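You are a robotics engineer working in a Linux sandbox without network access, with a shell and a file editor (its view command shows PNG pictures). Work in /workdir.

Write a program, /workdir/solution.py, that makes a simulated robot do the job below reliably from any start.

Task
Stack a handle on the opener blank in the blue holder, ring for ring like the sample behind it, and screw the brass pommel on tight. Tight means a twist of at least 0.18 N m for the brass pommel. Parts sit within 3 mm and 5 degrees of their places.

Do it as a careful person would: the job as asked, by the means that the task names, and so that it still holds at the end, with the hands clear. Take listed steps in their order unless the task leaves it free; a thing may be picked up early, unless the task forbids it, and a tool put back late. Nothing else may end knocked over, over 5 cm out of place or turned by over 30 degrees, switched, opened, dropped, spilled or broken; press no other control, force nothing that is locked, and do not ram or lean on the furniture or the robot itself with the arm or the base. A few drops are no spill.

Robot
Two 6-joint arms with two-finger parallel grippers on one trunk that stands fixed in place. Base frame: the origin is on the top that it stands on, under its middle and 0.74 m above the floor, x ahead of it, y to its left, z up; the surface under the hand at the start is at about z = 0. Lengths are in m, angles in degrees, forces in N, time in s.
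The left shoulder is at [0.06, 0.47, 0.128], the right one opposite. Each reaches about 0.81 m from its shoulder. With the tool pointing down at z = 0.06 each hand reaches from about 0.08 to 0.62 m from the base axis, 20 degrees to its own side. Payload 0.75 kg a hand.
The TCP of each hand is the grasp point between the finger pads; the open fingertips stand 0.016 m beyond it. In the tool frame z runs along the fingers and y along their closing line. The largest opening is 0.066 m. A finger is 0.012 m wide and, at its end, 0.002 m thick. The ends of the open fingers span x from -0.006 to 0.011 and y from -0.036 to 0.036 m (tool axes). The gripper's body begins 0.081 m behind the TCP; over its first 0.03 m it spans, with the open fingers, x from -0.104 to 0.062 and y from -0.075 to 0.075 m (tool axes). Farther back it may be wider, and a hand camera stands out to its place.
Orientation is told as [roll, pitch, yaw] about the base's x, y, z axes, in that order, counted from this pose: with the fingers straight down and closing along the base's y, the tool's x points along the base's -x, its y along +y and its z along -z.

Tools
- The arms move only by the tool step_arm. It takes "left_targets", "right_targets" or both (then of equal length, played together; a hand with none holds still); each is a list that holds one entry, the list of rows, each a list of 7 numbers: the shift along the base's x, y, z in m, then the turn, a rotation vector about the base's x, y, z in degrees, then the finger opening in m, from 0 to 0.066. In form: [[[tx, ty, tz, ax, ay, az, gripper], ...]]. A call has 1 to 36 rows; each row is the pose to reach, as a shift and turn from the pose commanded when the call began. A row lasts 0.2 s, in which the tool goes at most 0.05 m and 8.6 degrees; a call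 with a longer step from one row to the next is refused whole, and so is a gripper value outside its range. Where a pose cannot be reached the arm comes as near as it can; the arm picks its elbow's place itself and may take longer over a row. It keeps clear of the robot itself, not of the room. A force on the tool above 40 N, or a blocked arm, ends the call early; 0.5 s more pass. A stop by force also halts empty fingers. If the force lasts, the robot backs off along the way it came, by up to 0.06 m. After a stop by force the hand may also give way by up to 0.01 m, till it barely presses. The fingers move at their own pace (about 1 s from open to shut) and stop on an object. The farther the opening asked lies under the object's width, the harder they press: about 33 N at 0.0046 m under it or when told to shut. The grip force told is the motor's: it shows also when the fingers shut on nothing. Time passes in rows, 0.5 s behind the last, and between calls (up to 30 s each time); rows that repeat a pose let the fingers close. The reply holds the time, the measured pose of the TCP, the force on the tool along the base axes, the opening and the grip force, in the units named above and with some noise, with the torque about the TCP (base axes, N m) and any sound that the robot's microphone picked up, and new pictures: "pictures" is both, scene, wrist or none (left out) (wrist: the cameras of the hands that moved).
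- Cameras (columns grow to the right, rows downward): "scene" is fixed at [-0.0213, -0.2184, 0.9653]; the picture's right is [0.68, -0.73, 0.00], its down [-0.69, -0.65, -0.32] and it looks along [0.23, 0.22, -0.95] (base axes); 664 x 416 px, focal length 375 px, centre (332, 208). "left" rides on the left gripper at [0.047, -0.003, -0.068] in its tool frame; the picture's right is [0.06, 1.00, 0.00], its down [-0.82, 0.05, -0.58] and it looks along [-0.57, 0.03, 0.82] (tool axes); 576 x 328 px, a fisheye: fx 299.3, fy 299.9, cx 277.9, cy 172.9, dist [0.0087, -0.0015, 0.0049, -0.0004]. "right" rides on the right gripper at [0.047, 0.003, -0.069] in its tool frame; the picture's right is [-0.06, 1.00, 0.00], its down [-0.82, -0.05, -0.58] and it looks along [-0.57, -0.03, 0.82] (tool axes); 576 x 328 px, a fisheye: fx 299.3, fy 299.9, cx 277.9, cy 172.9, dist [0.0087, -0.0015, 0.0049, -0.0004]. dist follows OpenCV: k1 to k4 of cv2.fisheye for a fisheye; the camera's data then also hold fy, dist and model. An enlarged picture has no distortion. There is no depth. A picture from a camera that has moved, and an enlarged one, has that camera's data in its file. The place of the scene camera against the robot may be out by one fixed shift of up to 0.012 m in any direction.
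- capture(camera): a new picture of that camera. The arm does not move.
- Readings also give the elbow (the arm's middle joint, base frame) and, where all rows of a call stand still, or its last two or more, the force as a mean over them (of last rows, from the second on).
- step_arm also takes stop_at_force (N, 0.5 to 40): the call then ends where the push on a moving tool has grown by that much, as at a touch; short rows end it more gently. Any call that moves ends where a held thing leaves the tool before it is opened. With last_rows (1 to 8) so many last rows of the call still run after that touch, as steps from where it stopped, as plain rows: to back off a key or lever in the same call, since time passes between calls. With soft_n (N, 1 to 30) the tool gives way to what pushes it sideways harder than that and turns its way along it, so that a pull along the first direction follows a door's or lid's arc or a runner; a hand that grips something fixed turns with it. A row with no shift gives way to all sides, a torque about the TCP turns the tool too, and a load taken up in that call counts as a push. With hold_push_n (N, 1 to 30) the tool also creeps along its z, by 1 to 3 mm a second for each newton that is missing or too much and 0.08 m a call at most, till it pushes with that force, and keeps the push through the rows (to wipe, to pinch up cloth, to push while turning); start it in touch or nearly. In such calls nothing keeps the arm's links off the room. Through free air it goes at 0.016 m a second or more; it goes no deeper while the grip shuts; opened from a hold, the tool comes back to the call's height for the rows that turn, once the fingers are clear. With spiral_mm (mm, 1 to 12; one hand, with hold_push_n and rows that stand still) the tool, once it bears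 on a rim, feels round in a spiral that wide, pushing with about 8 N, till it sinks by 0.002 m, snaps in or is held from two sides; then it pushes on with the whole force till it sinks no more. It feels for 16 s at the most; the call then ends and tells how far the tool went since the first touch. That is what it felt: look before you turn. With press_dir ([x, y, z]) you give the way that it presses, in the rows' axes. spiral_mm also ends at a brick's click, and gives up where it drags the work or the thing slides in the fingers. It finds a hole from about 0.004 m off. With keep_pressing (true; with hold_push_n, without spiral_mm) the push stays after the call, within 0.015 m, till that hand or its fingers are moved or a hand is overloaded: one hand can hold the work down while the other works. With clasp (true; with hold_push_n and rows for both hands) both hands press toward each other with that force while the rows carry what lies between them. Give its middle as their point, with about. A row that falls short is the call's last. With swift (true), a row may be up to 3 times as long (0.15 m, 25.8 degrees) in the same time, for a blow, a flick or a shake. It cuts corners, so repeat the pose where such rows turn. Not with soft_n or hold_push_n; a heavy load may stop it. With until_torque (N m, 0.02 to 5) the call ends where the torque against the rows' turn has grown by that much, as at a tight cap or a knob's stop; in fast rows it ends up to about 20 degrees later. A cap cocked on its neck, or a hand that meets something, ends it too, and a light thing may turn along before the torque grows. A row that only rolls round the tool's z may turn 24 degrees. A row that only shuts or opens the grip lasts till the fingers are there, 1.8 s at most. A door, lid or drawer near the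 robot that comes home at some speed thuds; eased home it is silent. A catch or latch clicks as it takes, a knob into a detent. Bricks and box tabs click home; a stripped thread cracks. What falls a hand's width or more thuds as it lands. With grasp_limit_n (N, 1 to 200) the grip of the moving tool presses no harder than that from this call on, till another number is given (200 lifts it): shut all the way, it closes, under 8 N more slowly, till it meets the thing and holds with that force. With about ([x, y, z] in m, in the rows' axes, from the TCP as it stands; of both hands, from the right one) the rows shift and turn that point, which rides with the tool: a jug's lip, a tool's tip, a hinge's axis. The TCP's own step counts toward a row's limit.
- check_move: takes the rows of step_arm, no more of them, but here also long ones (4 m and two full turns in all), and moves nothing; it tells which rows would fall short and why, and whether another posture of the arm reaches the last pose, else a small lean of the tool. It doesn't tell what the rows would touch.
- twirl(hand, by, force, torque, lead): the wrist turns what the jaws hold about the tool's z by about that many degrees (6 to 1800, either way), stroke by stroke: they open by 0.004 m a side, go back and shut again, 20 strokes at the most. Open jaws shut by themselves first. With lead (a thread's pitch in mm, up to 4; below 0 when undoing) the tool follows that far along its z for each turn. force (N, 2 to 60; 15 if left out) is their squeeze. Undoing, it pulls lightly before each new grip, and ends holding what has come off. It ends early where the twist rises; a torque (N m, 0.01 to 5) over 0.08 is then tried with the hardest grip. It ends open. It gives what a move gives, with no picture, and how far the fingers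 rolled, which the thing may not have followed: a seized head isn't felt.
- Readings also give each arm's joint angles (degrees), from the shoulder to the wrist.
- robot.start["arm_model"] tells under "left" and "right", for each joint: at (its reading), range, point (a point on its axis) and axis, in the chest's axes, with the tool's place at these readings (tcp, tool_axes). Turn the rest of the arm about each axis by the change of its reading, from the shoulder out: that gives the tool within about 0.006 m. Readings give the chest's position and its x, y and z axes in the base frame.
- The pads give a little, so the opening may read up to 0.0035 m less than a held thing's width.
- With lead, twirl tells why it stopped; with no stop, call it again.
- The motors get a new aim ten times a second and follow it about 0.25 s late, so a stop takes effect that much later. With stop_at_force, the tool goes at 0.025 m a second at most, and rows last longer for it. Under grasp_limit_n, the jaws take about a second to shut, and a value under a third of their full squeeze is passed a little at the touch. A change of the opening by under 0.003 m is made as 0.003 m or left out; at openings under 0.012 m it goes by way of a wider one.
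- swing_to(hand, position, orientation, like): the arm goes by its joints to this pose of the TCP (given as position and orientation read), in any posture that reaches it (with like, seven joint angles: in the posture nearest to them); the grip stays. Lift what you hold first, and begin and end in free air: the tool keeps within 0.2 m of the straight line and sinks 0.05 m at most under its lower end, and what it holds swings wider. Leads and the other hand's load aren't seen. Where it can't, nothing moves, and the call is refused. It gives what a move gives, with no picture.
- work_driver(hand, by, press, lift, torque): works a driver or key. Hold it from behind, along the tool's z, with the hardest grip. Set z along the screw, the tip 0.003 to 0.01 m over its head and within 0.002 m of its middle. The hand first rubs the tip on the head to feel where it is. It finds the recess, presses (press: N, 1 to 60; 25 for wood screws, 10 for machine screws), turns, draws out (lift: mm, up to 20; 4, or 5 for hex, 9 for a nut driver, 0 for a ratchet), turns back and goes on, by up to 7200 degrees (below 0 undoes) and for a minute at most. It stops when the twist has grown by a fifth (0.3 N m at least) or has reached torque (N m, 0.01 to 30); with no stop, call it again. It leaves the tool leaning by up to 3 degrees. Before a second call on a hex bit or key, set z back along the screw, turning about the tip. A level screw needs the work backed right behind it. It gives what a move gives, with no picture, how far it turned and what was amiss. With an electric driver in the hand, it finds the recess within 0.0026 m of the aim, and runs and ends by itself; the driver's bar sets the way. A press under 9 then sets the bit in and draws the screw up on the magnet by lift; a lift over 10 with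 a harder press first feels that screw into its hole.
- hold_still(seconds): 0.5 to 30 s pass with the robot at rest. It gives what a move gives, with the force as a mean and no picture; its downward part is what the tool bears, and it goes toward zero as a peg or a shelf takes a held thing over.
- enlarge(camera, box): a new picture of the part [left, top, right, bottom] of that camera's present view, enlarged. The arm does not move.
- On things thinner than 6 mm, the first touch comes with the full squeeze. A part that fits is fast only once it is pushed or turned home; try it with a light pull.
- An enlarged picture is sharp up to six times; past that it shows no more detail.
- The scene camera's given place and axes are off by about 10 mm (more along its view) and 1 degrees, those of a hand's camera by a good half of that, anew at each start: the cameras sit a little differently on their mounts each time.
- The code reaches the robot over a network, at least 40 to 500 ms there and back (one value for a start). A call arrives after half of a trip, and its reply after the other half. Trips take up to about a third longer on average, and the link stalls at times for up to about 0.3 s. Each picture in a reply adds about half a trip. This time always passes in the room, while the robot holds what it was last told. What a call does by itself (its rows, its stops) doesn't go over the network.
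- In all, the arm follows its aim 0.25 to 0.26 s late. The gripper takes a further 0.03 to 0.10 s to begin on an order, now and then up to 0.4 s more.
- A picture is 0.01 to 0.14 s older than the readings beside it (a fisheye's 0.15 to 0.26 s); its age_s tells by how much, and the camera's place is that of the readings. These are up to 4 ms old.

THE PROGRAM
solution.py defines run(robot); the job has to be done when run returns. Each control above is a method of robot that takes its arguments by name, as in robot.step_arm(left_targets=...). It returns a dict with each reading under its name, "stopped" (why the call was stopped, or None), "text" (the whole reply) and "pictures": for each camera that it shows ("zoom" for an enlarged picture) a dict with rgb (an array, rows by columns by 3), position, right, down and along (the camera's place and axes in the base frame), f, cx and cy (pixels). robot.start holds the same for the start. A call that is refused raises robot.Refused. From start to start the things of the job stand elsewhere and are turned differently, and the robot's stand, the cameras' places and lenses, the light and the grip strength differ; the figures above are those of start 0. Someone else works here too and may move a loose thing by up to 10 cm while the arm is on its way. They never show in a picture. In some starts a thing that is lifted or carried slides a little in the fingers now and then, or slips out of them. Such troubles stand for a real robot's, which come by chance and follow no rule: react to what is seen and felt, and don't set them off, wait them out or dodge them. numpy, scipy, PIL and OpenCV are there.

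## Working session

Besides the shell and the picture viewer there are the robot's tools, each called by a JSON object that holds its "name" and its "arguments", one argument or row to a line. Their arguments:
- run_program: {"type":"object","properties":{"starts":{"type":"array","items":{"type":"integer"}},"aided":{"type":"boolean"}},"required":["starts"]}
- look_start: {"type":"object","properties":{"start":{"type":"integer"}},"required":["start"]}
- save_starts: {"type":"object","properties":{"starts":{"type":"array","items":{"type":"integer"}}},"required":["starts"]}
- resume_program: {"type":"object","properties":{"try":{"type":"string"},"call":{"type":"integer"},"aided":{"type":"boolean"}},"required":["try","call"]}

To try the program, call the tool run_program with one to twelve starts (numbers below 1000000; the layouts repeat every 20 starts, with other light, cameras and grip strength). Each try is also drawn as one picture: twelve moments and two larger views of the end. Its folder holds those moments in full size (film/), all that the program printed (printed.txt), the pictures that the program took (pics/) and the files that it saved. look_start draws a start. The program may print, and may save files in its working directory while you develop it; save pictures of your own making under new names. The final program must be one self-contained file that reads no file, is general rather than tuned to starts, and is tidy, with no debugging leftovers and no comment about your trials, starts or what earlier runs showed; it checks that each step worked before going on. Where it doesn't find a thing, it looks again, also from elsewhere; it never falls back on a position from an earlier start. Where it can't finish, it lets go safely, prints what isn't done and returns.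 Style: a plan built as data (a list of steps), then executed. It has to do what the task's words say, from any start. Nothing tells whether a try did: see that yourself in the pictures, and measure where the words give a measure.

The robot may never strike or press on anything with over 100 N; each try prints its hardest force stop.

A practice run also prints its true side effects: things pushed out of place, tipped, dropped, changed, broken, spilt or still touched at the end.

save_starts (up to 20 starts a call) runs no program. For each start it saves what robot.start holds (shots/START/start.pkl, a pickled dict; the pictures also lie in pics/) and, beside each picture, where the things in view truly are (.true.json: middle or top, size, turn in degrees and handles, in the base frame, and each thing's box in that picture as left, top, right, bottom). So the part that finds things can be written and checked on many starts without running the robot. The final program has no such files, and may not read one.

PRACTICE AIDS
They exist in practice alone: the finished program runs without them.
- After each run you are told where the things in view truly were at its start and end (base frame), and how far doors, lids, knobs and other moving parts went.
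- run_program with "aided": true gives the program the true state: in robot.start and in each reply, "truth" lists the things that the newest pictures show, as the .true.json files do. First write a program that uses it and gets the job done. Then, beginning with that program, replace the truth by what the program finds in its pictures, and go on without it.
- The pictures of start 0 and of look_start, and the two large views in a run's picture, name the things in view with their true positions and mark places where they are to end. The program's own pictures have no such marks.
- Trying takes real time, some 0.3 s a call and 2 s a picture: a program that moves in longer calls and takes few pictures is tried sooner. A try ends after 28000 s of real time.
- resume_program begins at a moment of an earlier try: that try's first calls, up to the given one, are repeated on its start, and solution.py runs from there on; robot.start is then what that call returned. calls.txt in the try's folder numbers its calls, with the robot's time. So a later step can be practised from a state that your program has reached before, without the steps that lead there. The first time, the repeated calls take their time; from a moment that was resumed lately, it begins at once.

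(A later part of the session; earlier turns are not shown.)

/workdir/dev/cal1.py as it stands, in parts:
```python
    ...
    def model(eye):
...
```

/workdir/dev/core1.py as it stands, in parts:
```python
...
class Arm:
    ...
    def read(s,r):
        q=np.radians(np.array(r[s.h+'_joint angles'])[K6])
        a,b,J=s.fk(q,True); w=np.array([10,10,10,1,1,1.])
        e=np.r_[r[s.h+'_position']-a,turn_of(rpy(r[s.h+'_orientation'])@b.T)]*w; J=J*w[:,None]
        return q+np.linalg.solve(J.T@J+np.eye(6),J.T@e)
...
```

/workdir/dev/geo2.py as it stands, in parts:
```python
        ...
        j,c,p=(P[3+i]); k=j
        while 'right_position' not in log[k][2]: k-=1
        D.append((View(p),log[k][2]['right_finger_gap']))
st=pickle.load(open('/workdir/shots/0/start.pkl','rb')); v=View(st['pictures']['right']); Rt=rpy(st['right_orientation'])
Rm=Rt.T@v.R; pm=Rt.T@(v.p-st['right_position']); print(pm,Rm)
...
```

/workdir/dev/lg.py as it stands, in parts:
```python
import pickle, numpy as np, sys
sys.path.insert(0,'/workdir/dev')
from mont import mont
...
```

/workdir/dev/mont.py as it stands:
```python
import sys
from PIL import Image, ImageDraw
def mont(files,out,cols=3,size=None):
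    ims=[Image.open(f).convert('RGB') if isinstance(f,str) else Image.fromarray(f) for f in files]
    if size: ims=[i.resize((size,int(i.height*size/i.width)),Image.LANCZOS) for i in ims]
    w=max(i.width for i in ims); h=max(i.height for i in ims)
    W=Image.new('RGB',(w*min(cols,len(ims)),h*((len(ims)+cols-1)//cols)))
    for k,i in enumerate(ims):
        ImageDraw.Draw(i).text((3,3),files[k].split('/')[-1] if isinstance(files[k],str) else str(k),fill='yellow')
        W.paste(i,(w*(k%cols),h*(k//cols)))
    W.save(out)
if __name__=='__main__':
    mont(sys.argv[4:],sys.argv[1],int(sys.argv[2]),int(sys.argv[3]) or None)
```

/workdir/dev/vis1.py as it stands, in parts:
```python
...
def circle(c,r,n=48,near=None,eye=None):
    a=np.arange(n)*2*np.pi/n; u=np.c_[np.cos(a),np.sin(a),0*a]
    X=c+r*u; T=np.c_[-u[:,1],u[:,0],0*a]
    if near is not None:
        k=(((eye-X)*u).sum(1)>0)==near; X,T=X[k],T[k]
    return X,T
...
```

View /workdir/tmp/b.png

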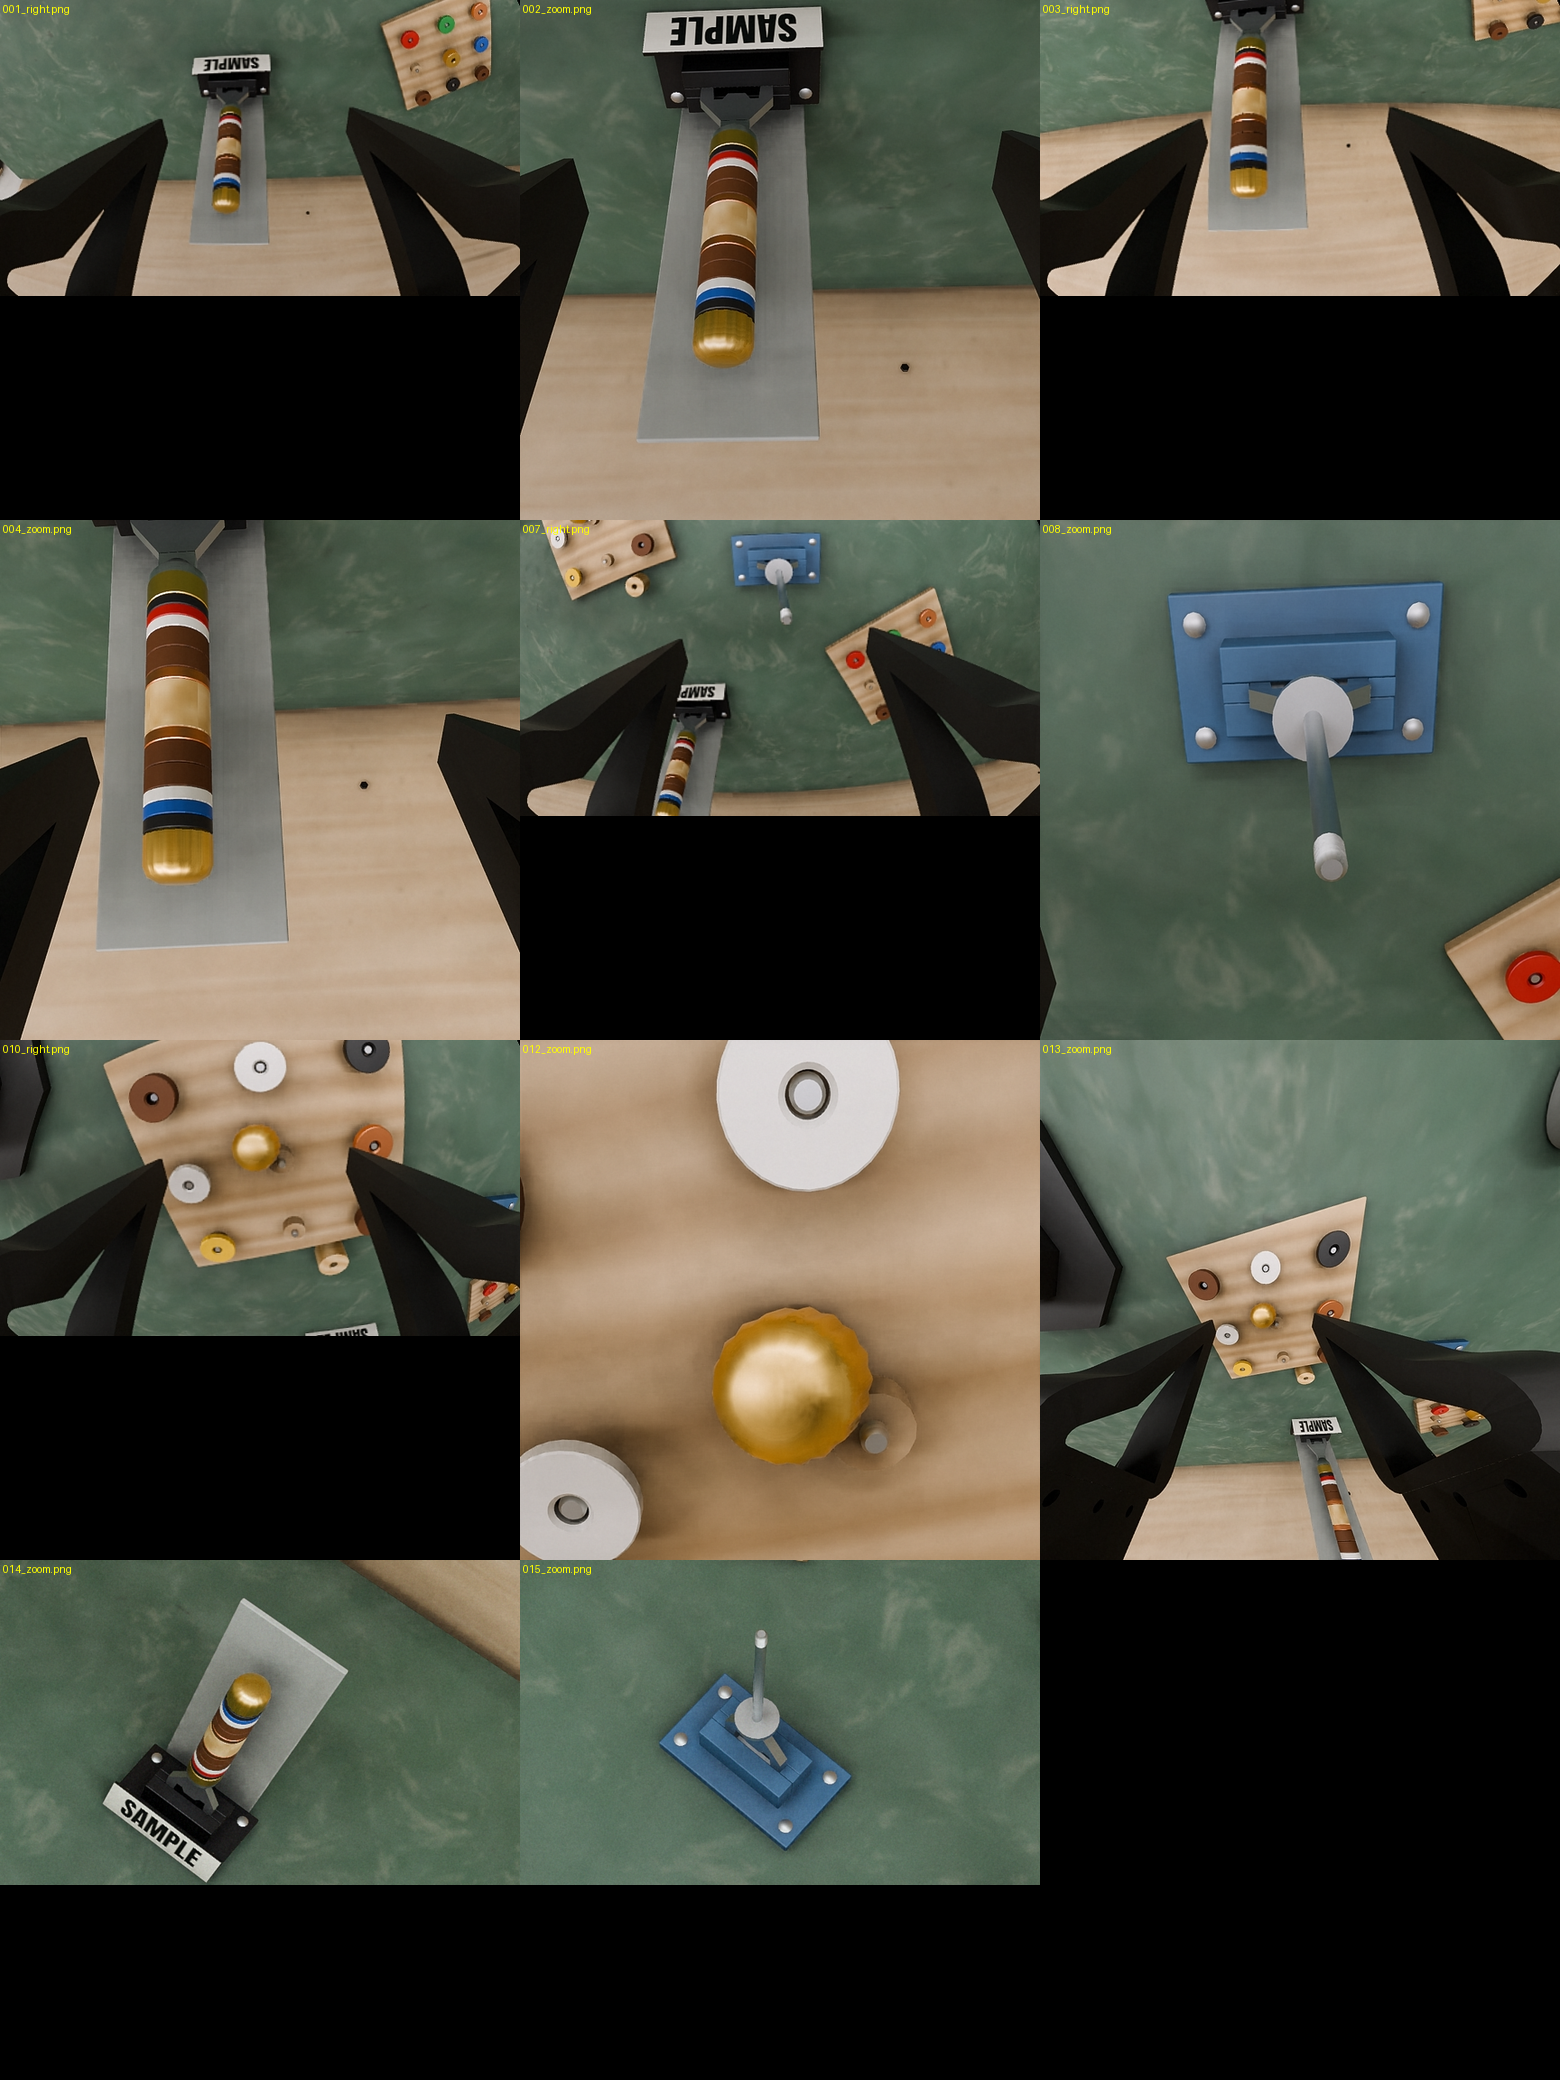

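```bash
mkdir -p /workdir/src; cd /workdir/src; cat > p0_head.py <<'E'
"""Stack the opener's handle like the sample and screw the pommel on.

Lengths are in metres and, unless a name says degrees, angles in radians.
A pose is a pair of a position and a rotation matrix, in the base frame.
"""
from dataclasses import dataclass, field
from itertools import product

import cv2
import numpy as np
from scipy.optimize import least_squares
from scipy.spatial.transform import Rotation

E
cat > p1_geometry.py <<'E'

# ---------------------------------------------------------------- geometry

UP = np.array([0.0, 0.0, 1.0])
TOOL_DOWN = np.diag([-1.0, 1.0, -1.0])
ORIGIN = (np.zeros(3), np.eye(3))


def norm(v):
    return float(np.linalg.norm(v))


def unit(v):
    return v / (np.linalg.norm(v, axis=-1, keepdims=True) + 1e-12)


def turn(vector):
    return Rotation.from_rotvec(vector).as_matrix()


def turn_of(matrix):
    return Rotation.from_matrix(matrix).as_rotvec()


def attitude(yaw_deg, tilt_deg):
    """The tool pointing down, its fingers tilted toward the given heading."""
    angles = [0, -tilt_deg, yaw_deg]
    return Rotation.from_euler("xyz", angles, degrees=True).as_matrix() @ TOOL_DOWN


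def heading(v):
    return float(np.degrees(np.arctan2(v[1], v[0])))


def degrees_between(a, b):
    return float(np.degrees(np.arccos(np.clip(unit(a) @ unit(b), -1, 1))))


def swing(a, b):
    """The smallest rotation that takes direction a to direction b."""
    axis = np.cross(a, b)
    if norm(axis) < 1e-9:
        axis = np.cross(a, [0.6, 0.8, 0.0])
    return turn(unit(axis) * np.radians(degrees_between(a, b)))


def compose(a, b):
    return a[0] + a[1] @ b[0], a[1] @ b[1]


def invert(a):
    return -a[1].T @ a[0], a[1].T


def place(pose, points):
    return pose[0] + np.asarray(points) @ pose[1].T


def shifted(pose, shift):
    return pose[0] + shift, pose[1]


def nudged(pose, twist):
    return pose[0] + twist[:3], turn(twist[3:]) @ pose[1]


def difference(a, b):
    """The shift and turn that take pose b to pose a."""
    return np.r_[a[0] - b[0], turn_of(a[1] @ b[1].T)]


def standing(x, y, yaw=0.0, z=0.0):
    return np.array([x, y, z], float), turn(UP * yaw)


# An outline is a pair of arrays: points on a body's visible edges, and the
# edges' directions there. The eye is given in the body's own frame.

def join(outlines):
    return tuple(np.vstack(part) for part in zip(*outlines))


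def segment(a, b, step):
    a, b = np.array(a, float), np.array(b, float)
    count = max(1, round(norm(b - a) / step))
    along = (np.arange(count)[:, None] + 0.5) / count
    return a + (b - a) * along, np.tile(unit(b - a), (count, 1))


def box_outline(low, high, eye, step):
    corners = np.array([low, high], float)
    facing = np.array([eye < corners[0], eye > corners[1]])
    lines = []
    for axis, s, t in product(range(3), (0, 1), (0, 1)):
        i, j = (axis + 1) % 3, (axis + 2) % 3
        if facing[s, i] or facing[t, j]:
            ends = corners.copy()
            ends[:, i], ends[:, j] = corners[s, i], corners[t, j]
            lines.append(segment(*ends, step))
    return join(lines)


def turned_outline(profile, eye, step, creases=(), count=64):
    """Outline of a turned body; its profile lists (radius, height) upward."""
    profile = np.array(profile, float)
    angle = np.arange(count) * 2 * np.pi / count
    out = np.c_[np.cos(angle), np.sin(angle), np.zeros(count)]
    run = np.diff(profile, axis=0)
    normal = unit(np.c_[run[:, 1], -run[:, 0]])
    level = normal[:, 0] * profile[:-1, 0] + normal[:, 1] * (profile[:-1, 1] - eye[2])
    facing = normal[:, :1] * (out @ eye) > level[:, None]
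    lines = []
    for k in range(1, len(profile) - 1):
        seen = facing[k - 1] | facing[k] if k in creases else facing[k - 1] != facing[k]
        lines.append((profile[k, 0] * out[seen] + profile[k, 1] * UP, np.cross(UP, out[seen])))
    for k, spread in enumerate(normal[:, 0] * norm(eye[:2])):
        if abs(level[k]) < spread and norm(run[k]) > 0.7 * step:
            for side in (-1, 1):
                at = np.arctan2(eye[1], eye[0]) + side * np.arccos(level[k] / spread)
                ends = [(r * np.cos(at), r * np.sin(at), z) for r, z in profile[k:k + 2]]
                lines.append(segment(*ends, step))
    return join(lines)

E
cat > p2_view.py <<'E'

# ---------------------------------------------------------------- pictures

@dataclass
class Fit:
    """A body's pose in a picture, and how well its edges bear that out."""
    pose: tuple
    information: np.ndarray
    support: float
    seen: float


class View:
    """A picture together with the lens and the place of its camera."""

    def __init__(self, picture, pose=None):
        self.image = picture["rgb"].astype(np.float32)
        self.size = np.array(self.image.shape[1::-1])
        self.focal = np.array([picture["f"], picture.get("fy", picture["f"])], float)
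        self.centre = np.array([picture["cx"], picture["cy"]], float)
        self.fisheye = picture["dist"] if picture.get("model") == "fisheye" else None
        axes = np.array([picture["right"], picture["down"], picture["along"]]).T
        told = np.array(picture["position"], float), Rotation.from_matrix(axes).as_matrix()
        self.pose = pose or told
        self.covered = np.zeros(self.image.shape[:2], np.uint8)
        self._grain = {}

    def pixels(self, points):
        """Pixels of points that are given in the camera's frame."""
        if self.fisheye is None:
            flat = points[..., :2] / np.maximum(points[..., 2:], 1e-4)
        else:
            off_axis = np.hypot(points[..., 0], points[..., 1]) + 1e-12
            angle = np.arctan2(off_axis, points[..., 2])
            bent = angle * np.polyval([*self.fisheye[::-1], 1], np.minimum(angle, 1.5) ** 2)
            flat = points[..., :2] * (bent / off_axis)[..., None]
        return flat * self.focal + self.centre

    def project(self, points):
        return self.pixels((np.asarray(points) - self.pose[0]) @ self.pose[1])

    def scale(self, point):
        """Pixels per metre at a point."""
        return self.focal[0] / norm(point - self.pose[0])

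    def sample(self, pixels, image=None, blend=cv2.INTER_LINEAR):
        image = self.image if image is None else image
        grid = np.clip(pixels, -9, 9999).astype(np.float32).reshape(-1, pixels.shape[-2], 2)
        values = cv2.remap(image, grid, None, blend, borderMode=cv2.BORDER_REPLICATE)
        return values.reshape(*pixels.shape[:-1], -1)

    def shows(self, pixels):
        inside = ((pixels > 3) & (pixels < self.size - 4)).all(-1)
        return inside & (self.sample(pixels, self.covered, cv2.INTER_NEAREST)[..., 0] == 0)

    def cover(self, points, margin):
        """Mark what the hull of these points hides."""
        hull = cv2.convexHull(np.clip(self.project(points), -9999, 9999).astype(np.int32))
        cv2.fillConvexPoly(self.covered, hull, 1)
        cv2.polylines(self.covered, [hull], True, 1, max(1, int(2 * margin)))

    def trace(self, outline, pose):
        """An outline's offsets from the body's origin, pixels and normals."""
        points, tangents = outline(place(invert(pose), self.pose[0]))
        offsets, tangents = points @ pose[1].T, tangents @ pose[1].T
        pixels = self.project(pose[0] + offsets)
        along = unit(self.project(pose[0] + offsets + 1e-4 * tangents) - pixels)
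        return offsets, pixels, np.c_[-along[:, 1], along[:, 0]]

    def edges(self, pixels, normals, reach):
        """Distance along each normal to the likeliest edge, and its strength."""
        stride = max(0.5, reach / 12)
        steps = np.arange(-reach - 3 * stride, reach + 3.1 * stride, stride)
        across = pixels[:, None] + steps[None, :, None] * normals[:, None]
        along = np.c_[normals[:, 1], -normals[:, 0]][:, None]
        strip = sum(self.sample(across + k * along, blend=cv2.INTER_CUBIC) for k in (-1, 0, 1)) / 3
        slope = np.linalg.norm(strip[:, 4:] - strip[:, :-4], axis=2) / 2
        steps, inner = steps[3:-3], slope[:, 1:-1]
        peak = (inner >= slope[:, :-2]) & (inner > slope[:, 2:])
        best = (np.sqrt(inner) * peak * np.exp(-0.8 * (steps / reach) ** 2)).argmax(1)
        row = np.arange(len(best))
        before, at, after = (slope[row, best + k] for k in range(3))
        between = 0.5 * (before - after) / np.minimum(before - 2 * at + after, -1e-6)
        found = peak[row, best] & (at > 1.5) & self.shows(pixels)
        return (np.where(found, steps[best] + stride * between, 0),
                np.where(found, np.minimum(at / 12, 1), 0))

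    def fit(self, outline, pose, spread, reaches=(8, 6, 4, 3, 2, 2), prior=None):
        """Pull an outline onto the picture's edges; spread bounds shift and turn."""
        prior = prior or pose
        stiffness = np.diag(1 / np.square(spread))
        for reach in reaches:
            offsets, pixels, normals = self.trace(outline, pose)
            distance, strength = self.edges(pixels, normals, reach)
            moved = self.project(pose[0] + offsets + 1e-5 * np.eye(3)[:, None]) - pixels
            slope = (moved * normals).sum(2).T / 1e-5
            slope = np.c_[slope, np.cross(offsets, slope)]
            twist, pull = np.zeros(6), stiffness @ difference(prior, pose)
            for _ in range(4):
                left = distance - slope @ twist
                weight = strength / (1 + (3 * left / reach) ** 2) ** 2 * min(1, 4 / reach) ** 2
                information = slope.T @ (slope * weight[:, None])
                twist = np.linalg.solve(information + stiffness, slope.T @ (weight * distance) + pull)
            pose = nudged(pose, twist)
        seen = self.shows(pixels)
        borne = np.sqrt(strength) * np.exp(-0.5 * (distance - slope @ twist) ** 2)
        return Fit(pose, information, borne.sum() / max(seen.sum(), 1), seen.mean())

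    def grain(self, shrink):
        """The direction of the edge at each pixel, as a doubled angle."""
        if shrink not in self._grain:
            small = cv2.resize(self.image, None, fx=1 / shrink, fy=1 / shrink, interpolation=cv2.INTER_AREA)
            self._grain[shrink] = edge_grain(small, 1.0) * (self.covered[::shrink, ::shrink, None] == 0)[
                :small.shape[0], :small.shape[1]]
        return self._grain[shrink]

    def align(self, outline, pose, within):
        """Slide an outline across the picture to where it meets most edges."""
        shrink = 2 if self.scale(pose[0]) < 6000 else 4
        _, pixels, normals = self.trace(outline, pose)
        span = int(within * self.scale(pose[0]) / shrink) + 2
        grain = self.grain(shrink)
        cells = np.round((pixels + 0.5) / shrink - 0.5).astype(int)
        keep = ((cells >= -span) & (cells < np.array(grain.shape[1::-1]) + span)).all(1)
        if keep.sum() < 8:
            return pose, 0.0
        cells, normals = cells[keep], normals[keep]
        low, high = cells.min(0), cells.max(0) + 1
        stamp = np.zeros((*(high - low)[::-1], 2), np.float32)
        np.add.at(stamp, tuple((cells - low).T[::-1]), doubled(normals))
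        grain = cv2.copyMakeBorder(grain, *[2 * span] * 4, cv2.BORDER_CONSTANT)
        grain = grain[low[1] + span:high[1] + 3 * span, low[0] + span:high[0] + 3 * span]
        score = cv2.matchTemplate(grain, stamp, cv2.TM_CCORR)
        shift = (np.array(np.unravel_index(score.argmax(), score.shape)[::-1]) - span) * shrink
        sight = unit(pose[0] - self.pose[0])
        sideways = np.linalg.svd(sight[None])[2][1:]
        slope = (self.project(pose[0] + 1e-3 * sideways) - self.project(pose[0])).T / 1e-3
        return shifted(pose, np.linalg.solve(slope, shift) @ sideways), score.max() / len(keep)


def doubled(normals):
    return np.stack([normals[..., 0] ** 2 - normals[..., 1] ** 2, 2 * normals[..., 0] * normals[..., 1]], -1)


def edge_grain(image, blur):
    smooth = cv2.GaussianBlur(image, (0, 0), blur)
    slopes = np.stack([cv2.Sobel(smooth, -1, 1, 0), cv2.Sobel(smooth, -1, 0, 1)], -1) / 8
    grain = doubled(slopes).sum(2)
    return grain / (np.linalg.norm(grain, axis=2, keepdims=True) + 30)

E
cat > ../dev/dv.py <<'E'
import sys,pickle,glob,json,time
sys.path.insert(0,'/workdir/dev')
from mont import mont
for f in sorted(glob.glob('/workdir/src/p*.py')): exec(compile(open(f).read(),f,'exec'))
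np.set_printoptions(precision=4,suppress=True,linewidth=220)
def load(run): return pickle.load(open(glob.glob(f'/workdir/runs/{run}*/log.pkl')[0],'rb'))
def pics(log): return [(i,c,p) for i,(n,k,r) in enumerate(log) for c,p in (r.get('pictures') or {}).items()]
def start(s): return pickle.load(open(f'/workdir/shots/{s}/start.pkl','rb'))
def truth(s):
    T={}
    for f in glob.glob(f'/workdir/shots/{s}/pics/*.true.json'):
        d=json.load(open(f)); d=d if isinstance(d,list) else d.get('things',d)
        for t in d: T[(t['name'],tuple(t['centre']))]=t
    return list(T.values())
def draw(v,uv,col=(255,0,255),scale=1,im=None):
    im=cv2.resize(v.image.astype(np.uint8),None,fx=scale,fy=scale,interpolation=cv2.INTER_CUBIC) if im is None else im
    for x in uv:
        if np.abs(x).max()<5000: cv2.circle(im,tuple(int(k) for k in np.round((x+.5)*scale-.5)),1 if scale>1 else 0,col,-1)
    return im
def crop(im,uv,pad=20,size=500):
    c=(uv.min(0)+uv.max(0))/2; h=(uv.max(0)-uv.min(0)).max()/2+pad; k=size/2/h
    M=np.array([[k,0,size/2-k*c[0]],[0,k,size/2-k*c[1]]]); return cv2.warpAffine(im,M,(size,size),flags=cv2.INTER_CUBIC),uv*k+M[:,2]
def show(v,outline,pose,size=500,pad=20,col=(255,0,255)):
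    uv=v.trace(outline,pose)[1]; ins=uv[((uv>0)&(uv<v.size)).all(1)]
    im,_=crop(v.image.astype(np.uint8),ins,pad,size); c=(ins.min(0)+ins.max(0))/2; k=size/2/((ins.max(0)-ins.min(0)).max()/2+pad)
    for x in (uv-c)*k+size/2:
        if np.abs(x).max()<5000: cv2.circle(im,tuple(int(round(t)) for t in x),1,col,-1)
    return im
def fitdims(D,model,x,sig,reaches=(6,6,4,4,3,3,2,2,2)):
    """D: list of [view,pose,spread,arg]; model(x,eye,arg)->outline ; joint refinement"""
    x=np.array(x,float); x0=x.copy(); P0=[d[1] for d in D]; n=len(x)
    for reach in reaches:
        rows=[];rhs=[];W=[]
        for k,(v,pose,sp,arg) in enumerate(D):
            ol=lambda e,x=x:model(x,e,arg); off,uv,nr=v.trace(ol,pose); d,w=v.edges(uv,nr,reach)
            J=np.zeros((len(d),n+6*len(D))); g=((v.project(pose[0]+off+1e-5*np.eye(3)[:,None])-uv)*nr).sum(2).T/1e-5
            J[:,n+6*k:n+6*k+6]=np.c_[g,np.cross(off,g)]
            for i in range(n):
                for e in (1e-7,-1e-7):
                    o2=v.trace(lambda ey:model(x+np.eye(n)[i]*e,ey,arg),pose)[0]
                    if len(o2)==len(off): J[:,i]=((o2-off)*g).sum(1)/e; break
            rows.append(J);rhs.append(d);W.append(w)
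        J=np.vstack(rows);d=np.concatenate(rhs);w=np.concatenate(W)
        S=np.diag(1/np.concatenate([np.ones(n)*sig]+[dd[2] for dd in D])**2); e0=np.concatenate([x0-x]+[difference(p,dd[1]) for p,dd in zip(P0,D)]); t=np.zeros(J.shape[1])
        for _ in range(5):
            r=d-J@t; ww=w/(1+(3*r/reach)**2)**2; H=J.T@(J*ww[:,None])+S; t=np.linalg.solve(H,J.T@(ww*d)+S@e0)
        x=x+t[:n]
        for k,dd in enumerate(D): dd[1]=nudged(dd[1],t[n+6*k:n+6*k+6])
    print('dims',x*1000,'\n  sd',np.sqrt(np.diag(np.linalg.inv(H)))[:n]*1000,'med',np.median(np.abs(r[w>0])))
    return x
E
cd ../dev; cat > g3.py <<'E'
from dv import *
def holder(x,eye,arg):
    a,b,t,c,d,u,R,zd,rs,sx,sy,sz=x
    L=[box_outline([-a,-b,0],[a,b,t],eye,.003),box_outline([-c,-d,t],[c,d,u],eye,.003)]
    return join(L)
D=[]
for run,pos in (('005_start0',(.25,0)),('005_start3',(.3,-.1))):
    log=load(run)
    for i,c,pose,good,H in pickle.load(open(f'/workdir/tmp/cal_{run}.pkl','rb')):
        v=View(log[i][2]['pictures'][c],pose); uv=v.project(np.array([[*pos,0.01]]))
        dark=cv2.dilate(cv2.morphologyEx((v.image.max(2)<50).astype(np.uint8),cv2.MORPH_OPEN,np.ones((15,15))),np.ones((9,9))); v.covered=dark
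        if good>.5 and v.shows(uv)[0] and 30<uv[0,1]<300: D.append([v,standing(*pos),np.array([5e-4]*3+[.003]*3),None])
print(len(D))
x=fitdims(D,holder,[.03,.048,.006,.015,.03,.022,0,0,0,0,0,0],.01)
mont([show(d[0],lambda e:holder(x,e,None),d[1],380) for d in D[::2][:12]],'../tmp/a.png',4)
E
python3 g3.py
```

```text
51
dims [29.733  49.9645  7.2675 15.1709 30.8699 28.9881  0.      0.      0.      0.      0.      0.    ] 
  sd [ 0.0265  0.0426  0.0712  0.0274  0.0489  0.0803 10.     10.     10.     10.     10.     10.    ] med 0.29906423532968823
```

View /workdir/tmp/a.png

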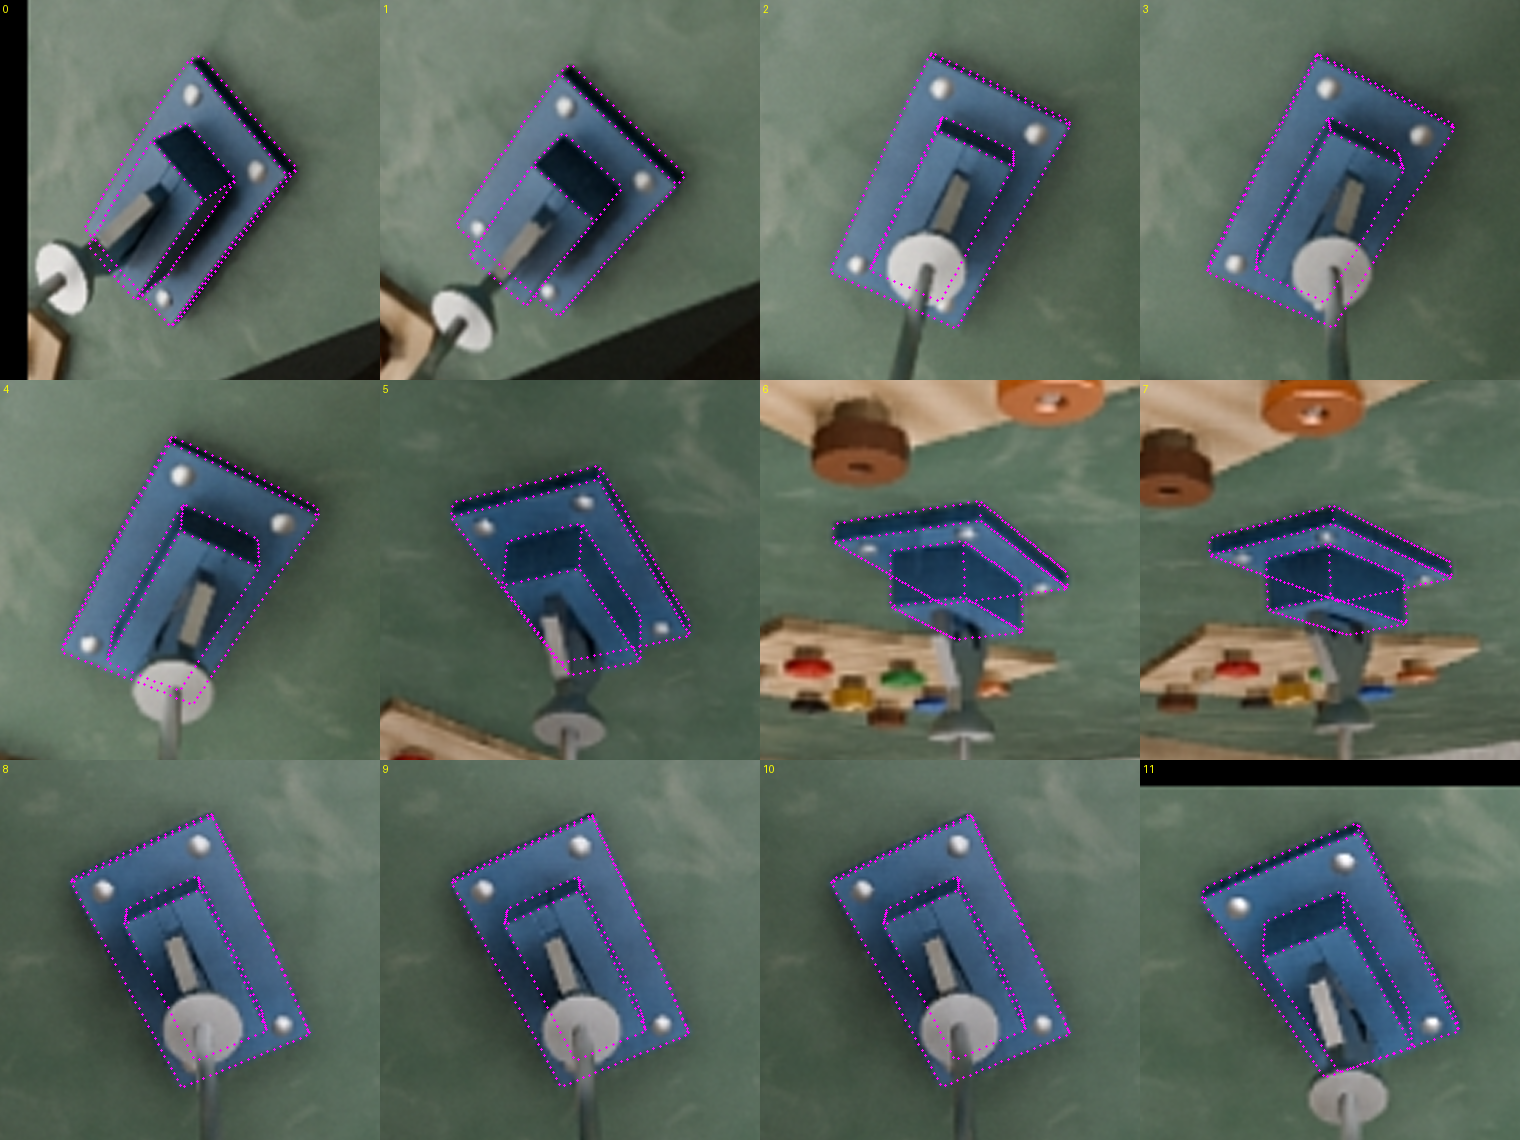

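```bash
cd /workdir/dev; cat > g4.py <<'E'
from dv import *
log=load('003'); P=pics(log); V=[View(p) for i,c,p in P]
print([(k,P[k][0],P[k][1]) for k in range(len(P))])
def hit(v,uv,z):
    d=v.pose[1]@np.r_[(np.array(uv)-v.centre)/v.focal,1]; return v.pose[0]+d*(z-v.pose[0][2])/d[2]
def pnp(v,X,U):
    K=np.array([[v.focal[0],0,v.centre[0]],[0,v.focal[1],v.centre[1]],[0,0,1]])
    return K
# manual points (full-size pixel coords) : 002 zoom (montage 520->576), 014 zoom (520->664)
a=576/520; b=664/520
A=dict(s1=(678-520,97),s2=(806-520,93),l1=(646-520,11),l2=(823-520,6),l3=(822-520,47),l4=(643-520,53),p1=(637-520,441),p2=(819-520,439),pom=(724-520,340))
B=dict(s2=(157,1757-1560),s1=(242,1821-1560),l2=(103,1802-1560),l1=(207,1882-1560),l4=(220,1862-1560),l3=(114,1782-1560),p2=(243,1599-1560),p1=(348,1670-1560),pom=(250,1692-1560))
v1=V[4]; v2=V[-2]
def pts(x):
    sx,lw,x0,z0,x1,z1,px,pw,ph=x
    return dict(s1=(sx,-.04,.009),s2=(sx,.04,.009),l1=(x0,-lw,z0),l2=(x0,lw,z0),l3=(x1,lw,z1),l4=(x1,-lw,z1),p1=(px,-pw,ph),p2=(px,pw,ph),pom=(0,0,.192))
def res(y):
    Q=pts(y[:9]); r=[]
    for v,U,k,t in((v1,A,a,y[9:15]),(v2,B,b,y[15:21])):
        pose=nudged(standing(.48,-.1),t); r+=[v.project(place(pose,Q[n]))-np.array(U[n])*k for n in U]; r.append(t[2:]/[.01,.03,.03,.05])
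    return np.concatenate(r+[[(y[0]-.02)*1e3]])
s=least_squares(res,np.r_[.02,.05,-.05,0.002,-.03,.025,.03,.04,.23,np.zeros(12)]); print(s.x*1000,np.abs(s.fun).max())
def sample(x,eye,arg):
    lw,x0,z0,x1,z1,px,pw,ph,R,top,c=x
    q=[(x0,-lw,z0),(x0,lw,z0),(x1,lw,z1),(x1,-lw,z1)]
    L=[segment(q[i],q[(i+1)%4],.003) for i in range(4)]+[box_outline([px,-pw,0.008],[px+.003,pw,ph],eye,.005),box_outline([-.03,-.05,0],[.03,.05,.008],eye,.003),box_outline([-.015,-.031,.008],[.015,.031,.03],eye,.003)]
    L.append(turned_outline([(0,.076),(R,.076),(R,top-c)]+[(R-c+c*np.cos(t),top-c+c*np.sin(t)) for t in np.radians([22,45,68,90])]+[(0,top+1e-5)],eye,.003))
    return join(L)
D=[[v1,nudged(standing(.48,-.1),s.x[9:15]),np.array([.01]*3+[.03]*3),0],[v2,nudged(standing(.48,-.1),s.x[15:21]),np.array([.01]*3+[.03]*3),0]]
x=fitdims(D,sample,np.r_[s.x[1:9],.013,.201,.008],.005,(10,10,8,8,6,6,4,4,3,3,2,2))
mont([show(d[0],lambda e:sample(x,e,0),d[1],750) for d in D],'../tmp/a.png',2)
E
python3 g4.py
```

```text
[(0, 0, 'right'), (1, 1, 'zoom'), (2, 2, 'right'), (3, 3, 'zoom'), (4, 5, 'right'), (5, 6, 'zoom'), (6, 8, 'right'), (7, 9, 'zoom'), (8, 10, 'zoom'), (9, 11, 'zoom'), (10, 12, 'zoom')]
[  18.2306   45.5036  -65.8989   66.8466  -48.7334   75.8012   23.9394   35.9712  235.1932 -222.7453   72.3043  106.1984  -33.9056  152.0426  -92.5087  -13.0002  -46.3701   12.8424  -16.4221  -34.4904   51.8297] 18.904875077956774
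dims [ 45.4427 -61.6757  59.4314 -53.7938  83.168   30.2039  39.9734 226.3076  12.938  202.5566   6.9606] 
  sd [0.2962 0.5098 1.198  0.7142 1.592  0.211  0.0823 1.0121 0.0708 2.4351 3.088 ] med 0.36968452203732916
```

View /workdir/tmp/a.png

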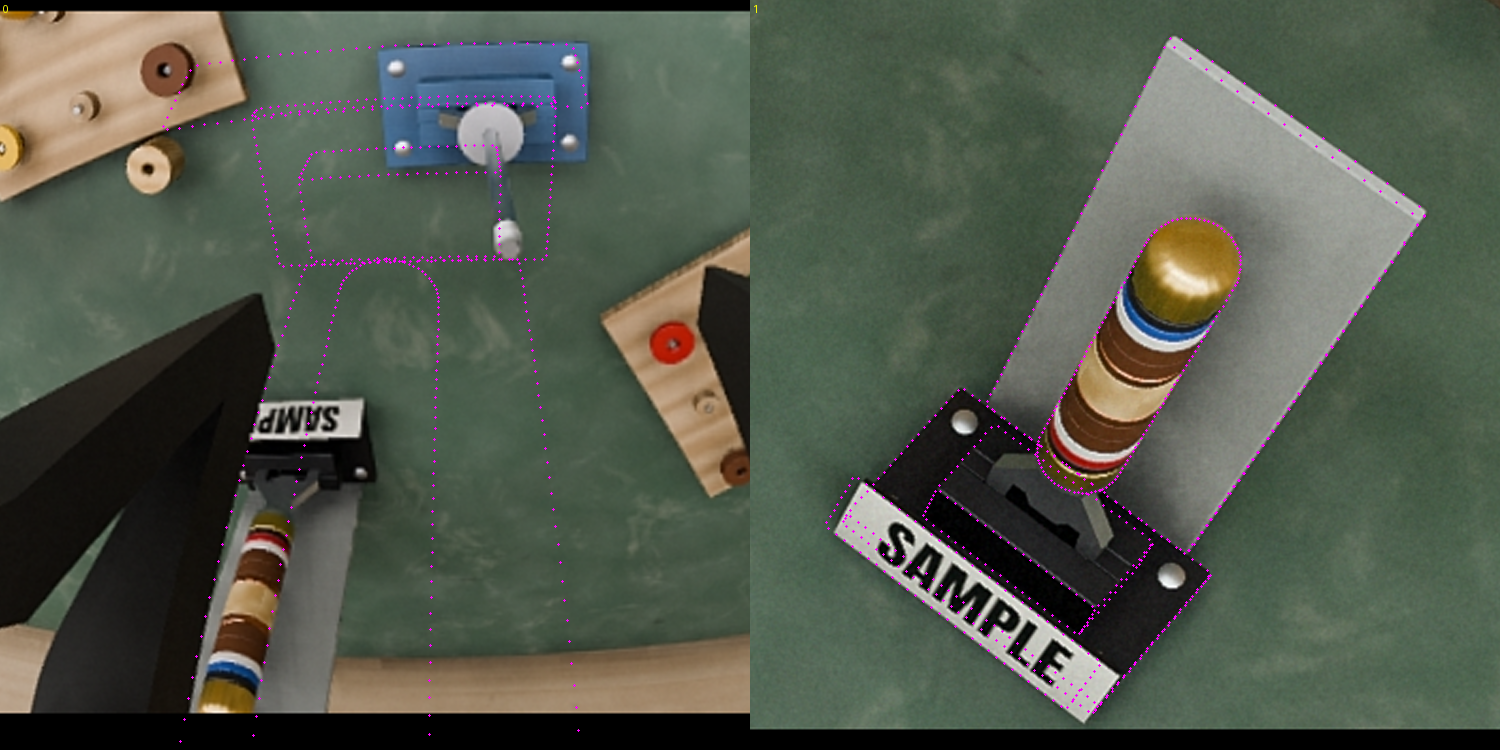

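```bash
cd /workdir/dev; sed -i 's/v1=V\[4\]/v1=V[1]/' g4.py; python3 g4.py
```

```text
[(0, 0, 'right'), (1, 1, 'zoom'), (2, 2, 'right'), (3, 3, 'zoom'), (4, 5, 'right'), (5, 6, 'zoom'), (6, 8, 'right'), (7, 9, 'zoom'), (8, 10, 'zoom'), (9, 11, 'zoom'), (10, 12, 'zoom')]
[ 20.178   48.9154 -36.0216   5.1476 -29.2114  32.8903  31.8969  38.8971 222.6375 -18.4098 -27.1635  10.2497   0.2321 -26.3195 -14.112   -9.993  -44.0888   2.7948 -19.5814 -15.4563  23.8226] 2.1021185313067576
dims [ 49.9105 -35.6084   2.6359 -28.4482  30.2919  30.5022  39.9579 223.8671  12.9349 203.3863   8.3592] 
  sd [0.1294 0.514  0.925  0.4257 0.7169 0.1977 0.0664 0.3743 0.0454 0.5345 0.6986] med 0.23533373554561843
```

View /workdir/tmp/a.png

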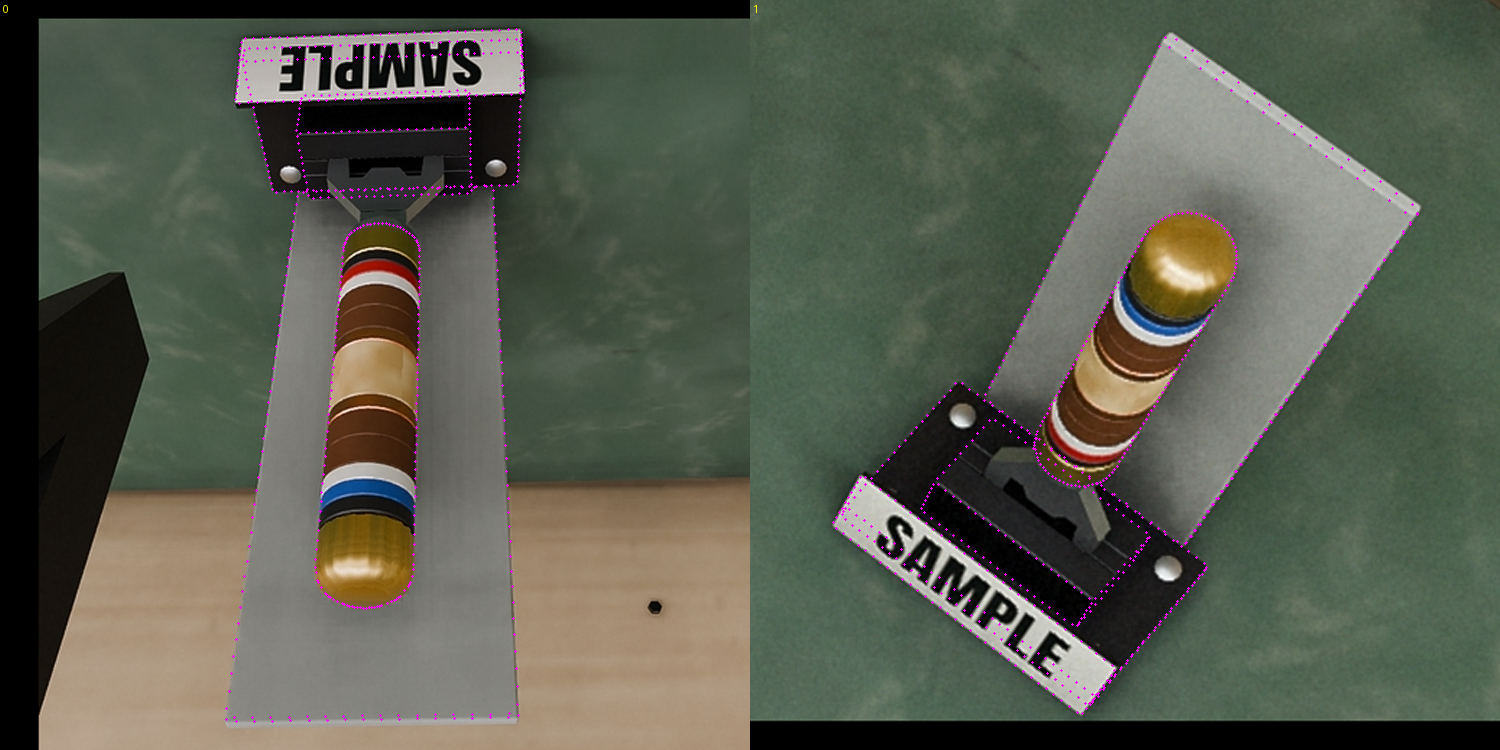

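```bash
cd /workdir/dev; cat > g5.py <<'E'
from dv import *
log=load('006'); P=pics(log); V=[View(p) for i,c,p in P if c=='zoom']
def ringp(h,R=.01296): return [(0,0),(R-.0005,0),(R,.0005),(R,h-.0005),(R-.0005,h),(.00432,h),(.00332,h-.001),(.00332,h-.002)]
ring=lambda e:turned_outline(ringp(.005),e,.001,creases=(3,4,5,6))
def at(v,uv,dist): d=v.pose[1]@np.r_[(np.array(uv)*1.44-v.centre)/v.focal,1]; return v.pose[0]+unit(d)*dist
out=[];F={}
for k,uv in((3,(197,335)),(5,(178,175)),(6,(187,235)),(7,(180,62))):
    v=V[k]; best=None
    for dist in(.085,.09,.095,.112,.118):
        pose=(at(v,uv,dist)-UP*.005,np.eye(3)); pose,sc=v.align(ring,pose,.004); f=v.fit(ring,pose,[.01]*3+[.1,.1,.001],(16,12,12,8,6,4,3,2,2))
        if best is None or f.support>best.support: best=f
    F[k]=best; print(k,best.pose[0],best.pose[1][:,2],best.support,norm(best.pose[0]-v.pose[0]))
def tip(x,eye,arg):
    rs,rt,L,rf,c=x
    return turned_outline([(0,-.03),(rs,-.03),(rs,-L),(rt,-L+.0002),(rt,-c),(rf,0),(0,0)] if arg else [(0,-.006),(rt,-.006),(rt,-c),(rf,0),(0,0)],eye,.0004,creases=(2,5) if arg else (3,),count=40)
x0=[.0028,.003,.0105,.002,.001]
v=V[5]; c=F[5].pose[0]; a=F[5].pose[1][:,2]
# tip on ring axis
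ray=unit(at(v,(178,242),1)-v.pose[0]); t=np.linalg.lstsq(np.c_[ray,-a],c-v.pose[0],rcond=None)[0]; print(t)
D=[[V[5],(c+a*t[1],F[5].pose[1]),np.array([.0001,.0001,.002,.01,.01,.01]),0],[V[3],(at(V[3],(200,167),.105),F[5].pose[1]),np.array([.01]*3+[.01]*3),1]]
D[0][1]=(V[5].pose[0]+ray*t[0],D[0][1][1])
x=fitdims(D,tip,x0,.001,(10,10,8,8,6,6,4,4,3,3,2,2))
print(D[0][1][0],D[1][1][0],norm(D[1][1][0]-V[3].pose[0]))
mont([show(d[0],lambda e:tip(x,e,d[3]),d[1],600) for d in D]+[show(V[6],ring,F[6].pose,600)],'../tmp/a.png',3)
E
python3 g5.py; cat > g6.py <<'E'
from dv import *
def rpy(o): return Rotation.from_euler('xyz',o,degrees=True).as_matrix()@TOOL_DOWN
def fing(m,eye,gap):
    xa,xb,z,dy,ox,oy,ix,ax=m; L=[]
    for s in(-1,1):
        f=lambda p:np.array([p[0],s*(gap/2+p[1]),p[2]])
        A=np.array([xa,dy,z]);B=np.array([xb,0,z])
        L+=[segment(f(A),f(A+[ox,oy,-.03]),.0015),segment(f([xa,0,z]),f(B),.001),segment(f(B),f(B+[ix,0,-.03]),.0015)]
    return join(L)
m=np.array([.0069,-.0039,.0158,0,.0059,.0133,-.0034,0]); R=[];ims=[]
for s in range(20):
    st=start(s)
    for h in('left','right'):
        v=View(st['pictures'][h]); tool=(np.array(st[h+'_position']),rpy(st[h+'_orientation'])); gap=st[h+'_finger_gap']
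        v.pose=compose(invert(tool),v.pose); ol=lambda e:fing(m,e,gap); best=None
        for dz in(-.009,-.0045,0,.0045,.009):
            pose,sc=v.align(ol,shifted(ORIGIN,v.pose[1][:,2]*dz),.014); f=v.fit(ol,pose,[.01]*3+[.008]*3,(8,6,4,3,2,2,2))
            if best is None or f.support>best.support: best=f
        t=difference(best.pose,ORIGIN); R.append(np.r_[t[:3]*1000,np.degrees(t[3:]),best.support]); 
        if s<3: print(s,h,R[-1],v.pose[0],v.focal)
        if s in(0,5,10) : ims.append(show(v,ol,best.pose,520))
R=np.array(R); print('mean',R.mean(0),'\nsd',R.std(0),'min',R[:,6].min()); print(R[::2].mean(0),R[1::2].mean(0)); mont(ims,'../tmp/b.png',3)
E
python3 g6.py
```

```text
3 [0.2491 0.0067 0.2209] [-0.021   0.0107  0.9997] 0.708220476018327 0.09013555464238587
5 [0.2495 0.004  0.1834] [-0.0247  0.0186  0.9995] 0.5886055236842815 0.09016281236458287
6 [0.2483 0.0025 0.1025] [-0.0157  0.0093  0.9998] 0.7048468658319201 0.09014962639273791
7 [0.247  0.0041 0.0794] [-0.0178 -0.0026  0.9998] 0.771325474689439 0.10576400890240989
[0.084  0.0107]
dims [ 2.8447  2.9877 10.5314  2.0064  1.4727] 
  sd [0.0207 0.0146 0.105  0.0143 0.068 ] med 0.18004822215598315
[0.2494 0.0041 0.1941] [0.247  0.0047 0.1968] 0.10484789401037373
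0 left [ 2.074  -1.1887 -5.3857  0.2513 -0.2163 -0.1913  0.8255] [ 0.0474 -0.0032 -0.0688] [299.3 299.9]
0 right [ 0.4885  1.7466 -1.0983  0.2203  0.0595 -0.4155  0.8515] [ 0.0467  0.0026 -0.0681] [299.3 299.9]
1 left [ 2.6336 -1.6152 -0.7339  0.0206  0.1791  0.0502  0.8536] [ 0.0469 -0.0032 -0.0686] [299.3 299.9]
1 right [ 6.6396 -3.7836 -4.4567 -0.1173 -0.1028 -0.4683  0.8691] [ 0.0463  0.0032 -0.0684] [299.3 299.9]
2 left [ 9.6371 -2.8373 -7.2734  0.0297  0.0255  0.0051  0.8026] [ 0.0465 -0.0031 -0.069 ] [299.3 299.9]
2 right [ 2.1287  5.9317  3.5828  0.0514 -0.0517  0.195   0.8877] [ 0.047   0.0035 -0.0681] [299.3 299.9]
mean [ 2.3641  0.5027 -1.6027  0.0291 -0.0046 -0.0732  0.8493] 
sd [5.1678 3.3042 6.4085 0.2031 0.1964 0.2611 0.0639] min 0.5532615356440899
[ 1.8346 -0.4665 -1.6602  0.0712 -0.0045 -0.0999  0.857 ] [ 2.8935  1.4718 -1.5452 -0.013  -0.0048 -0.0464  0.8416]
```

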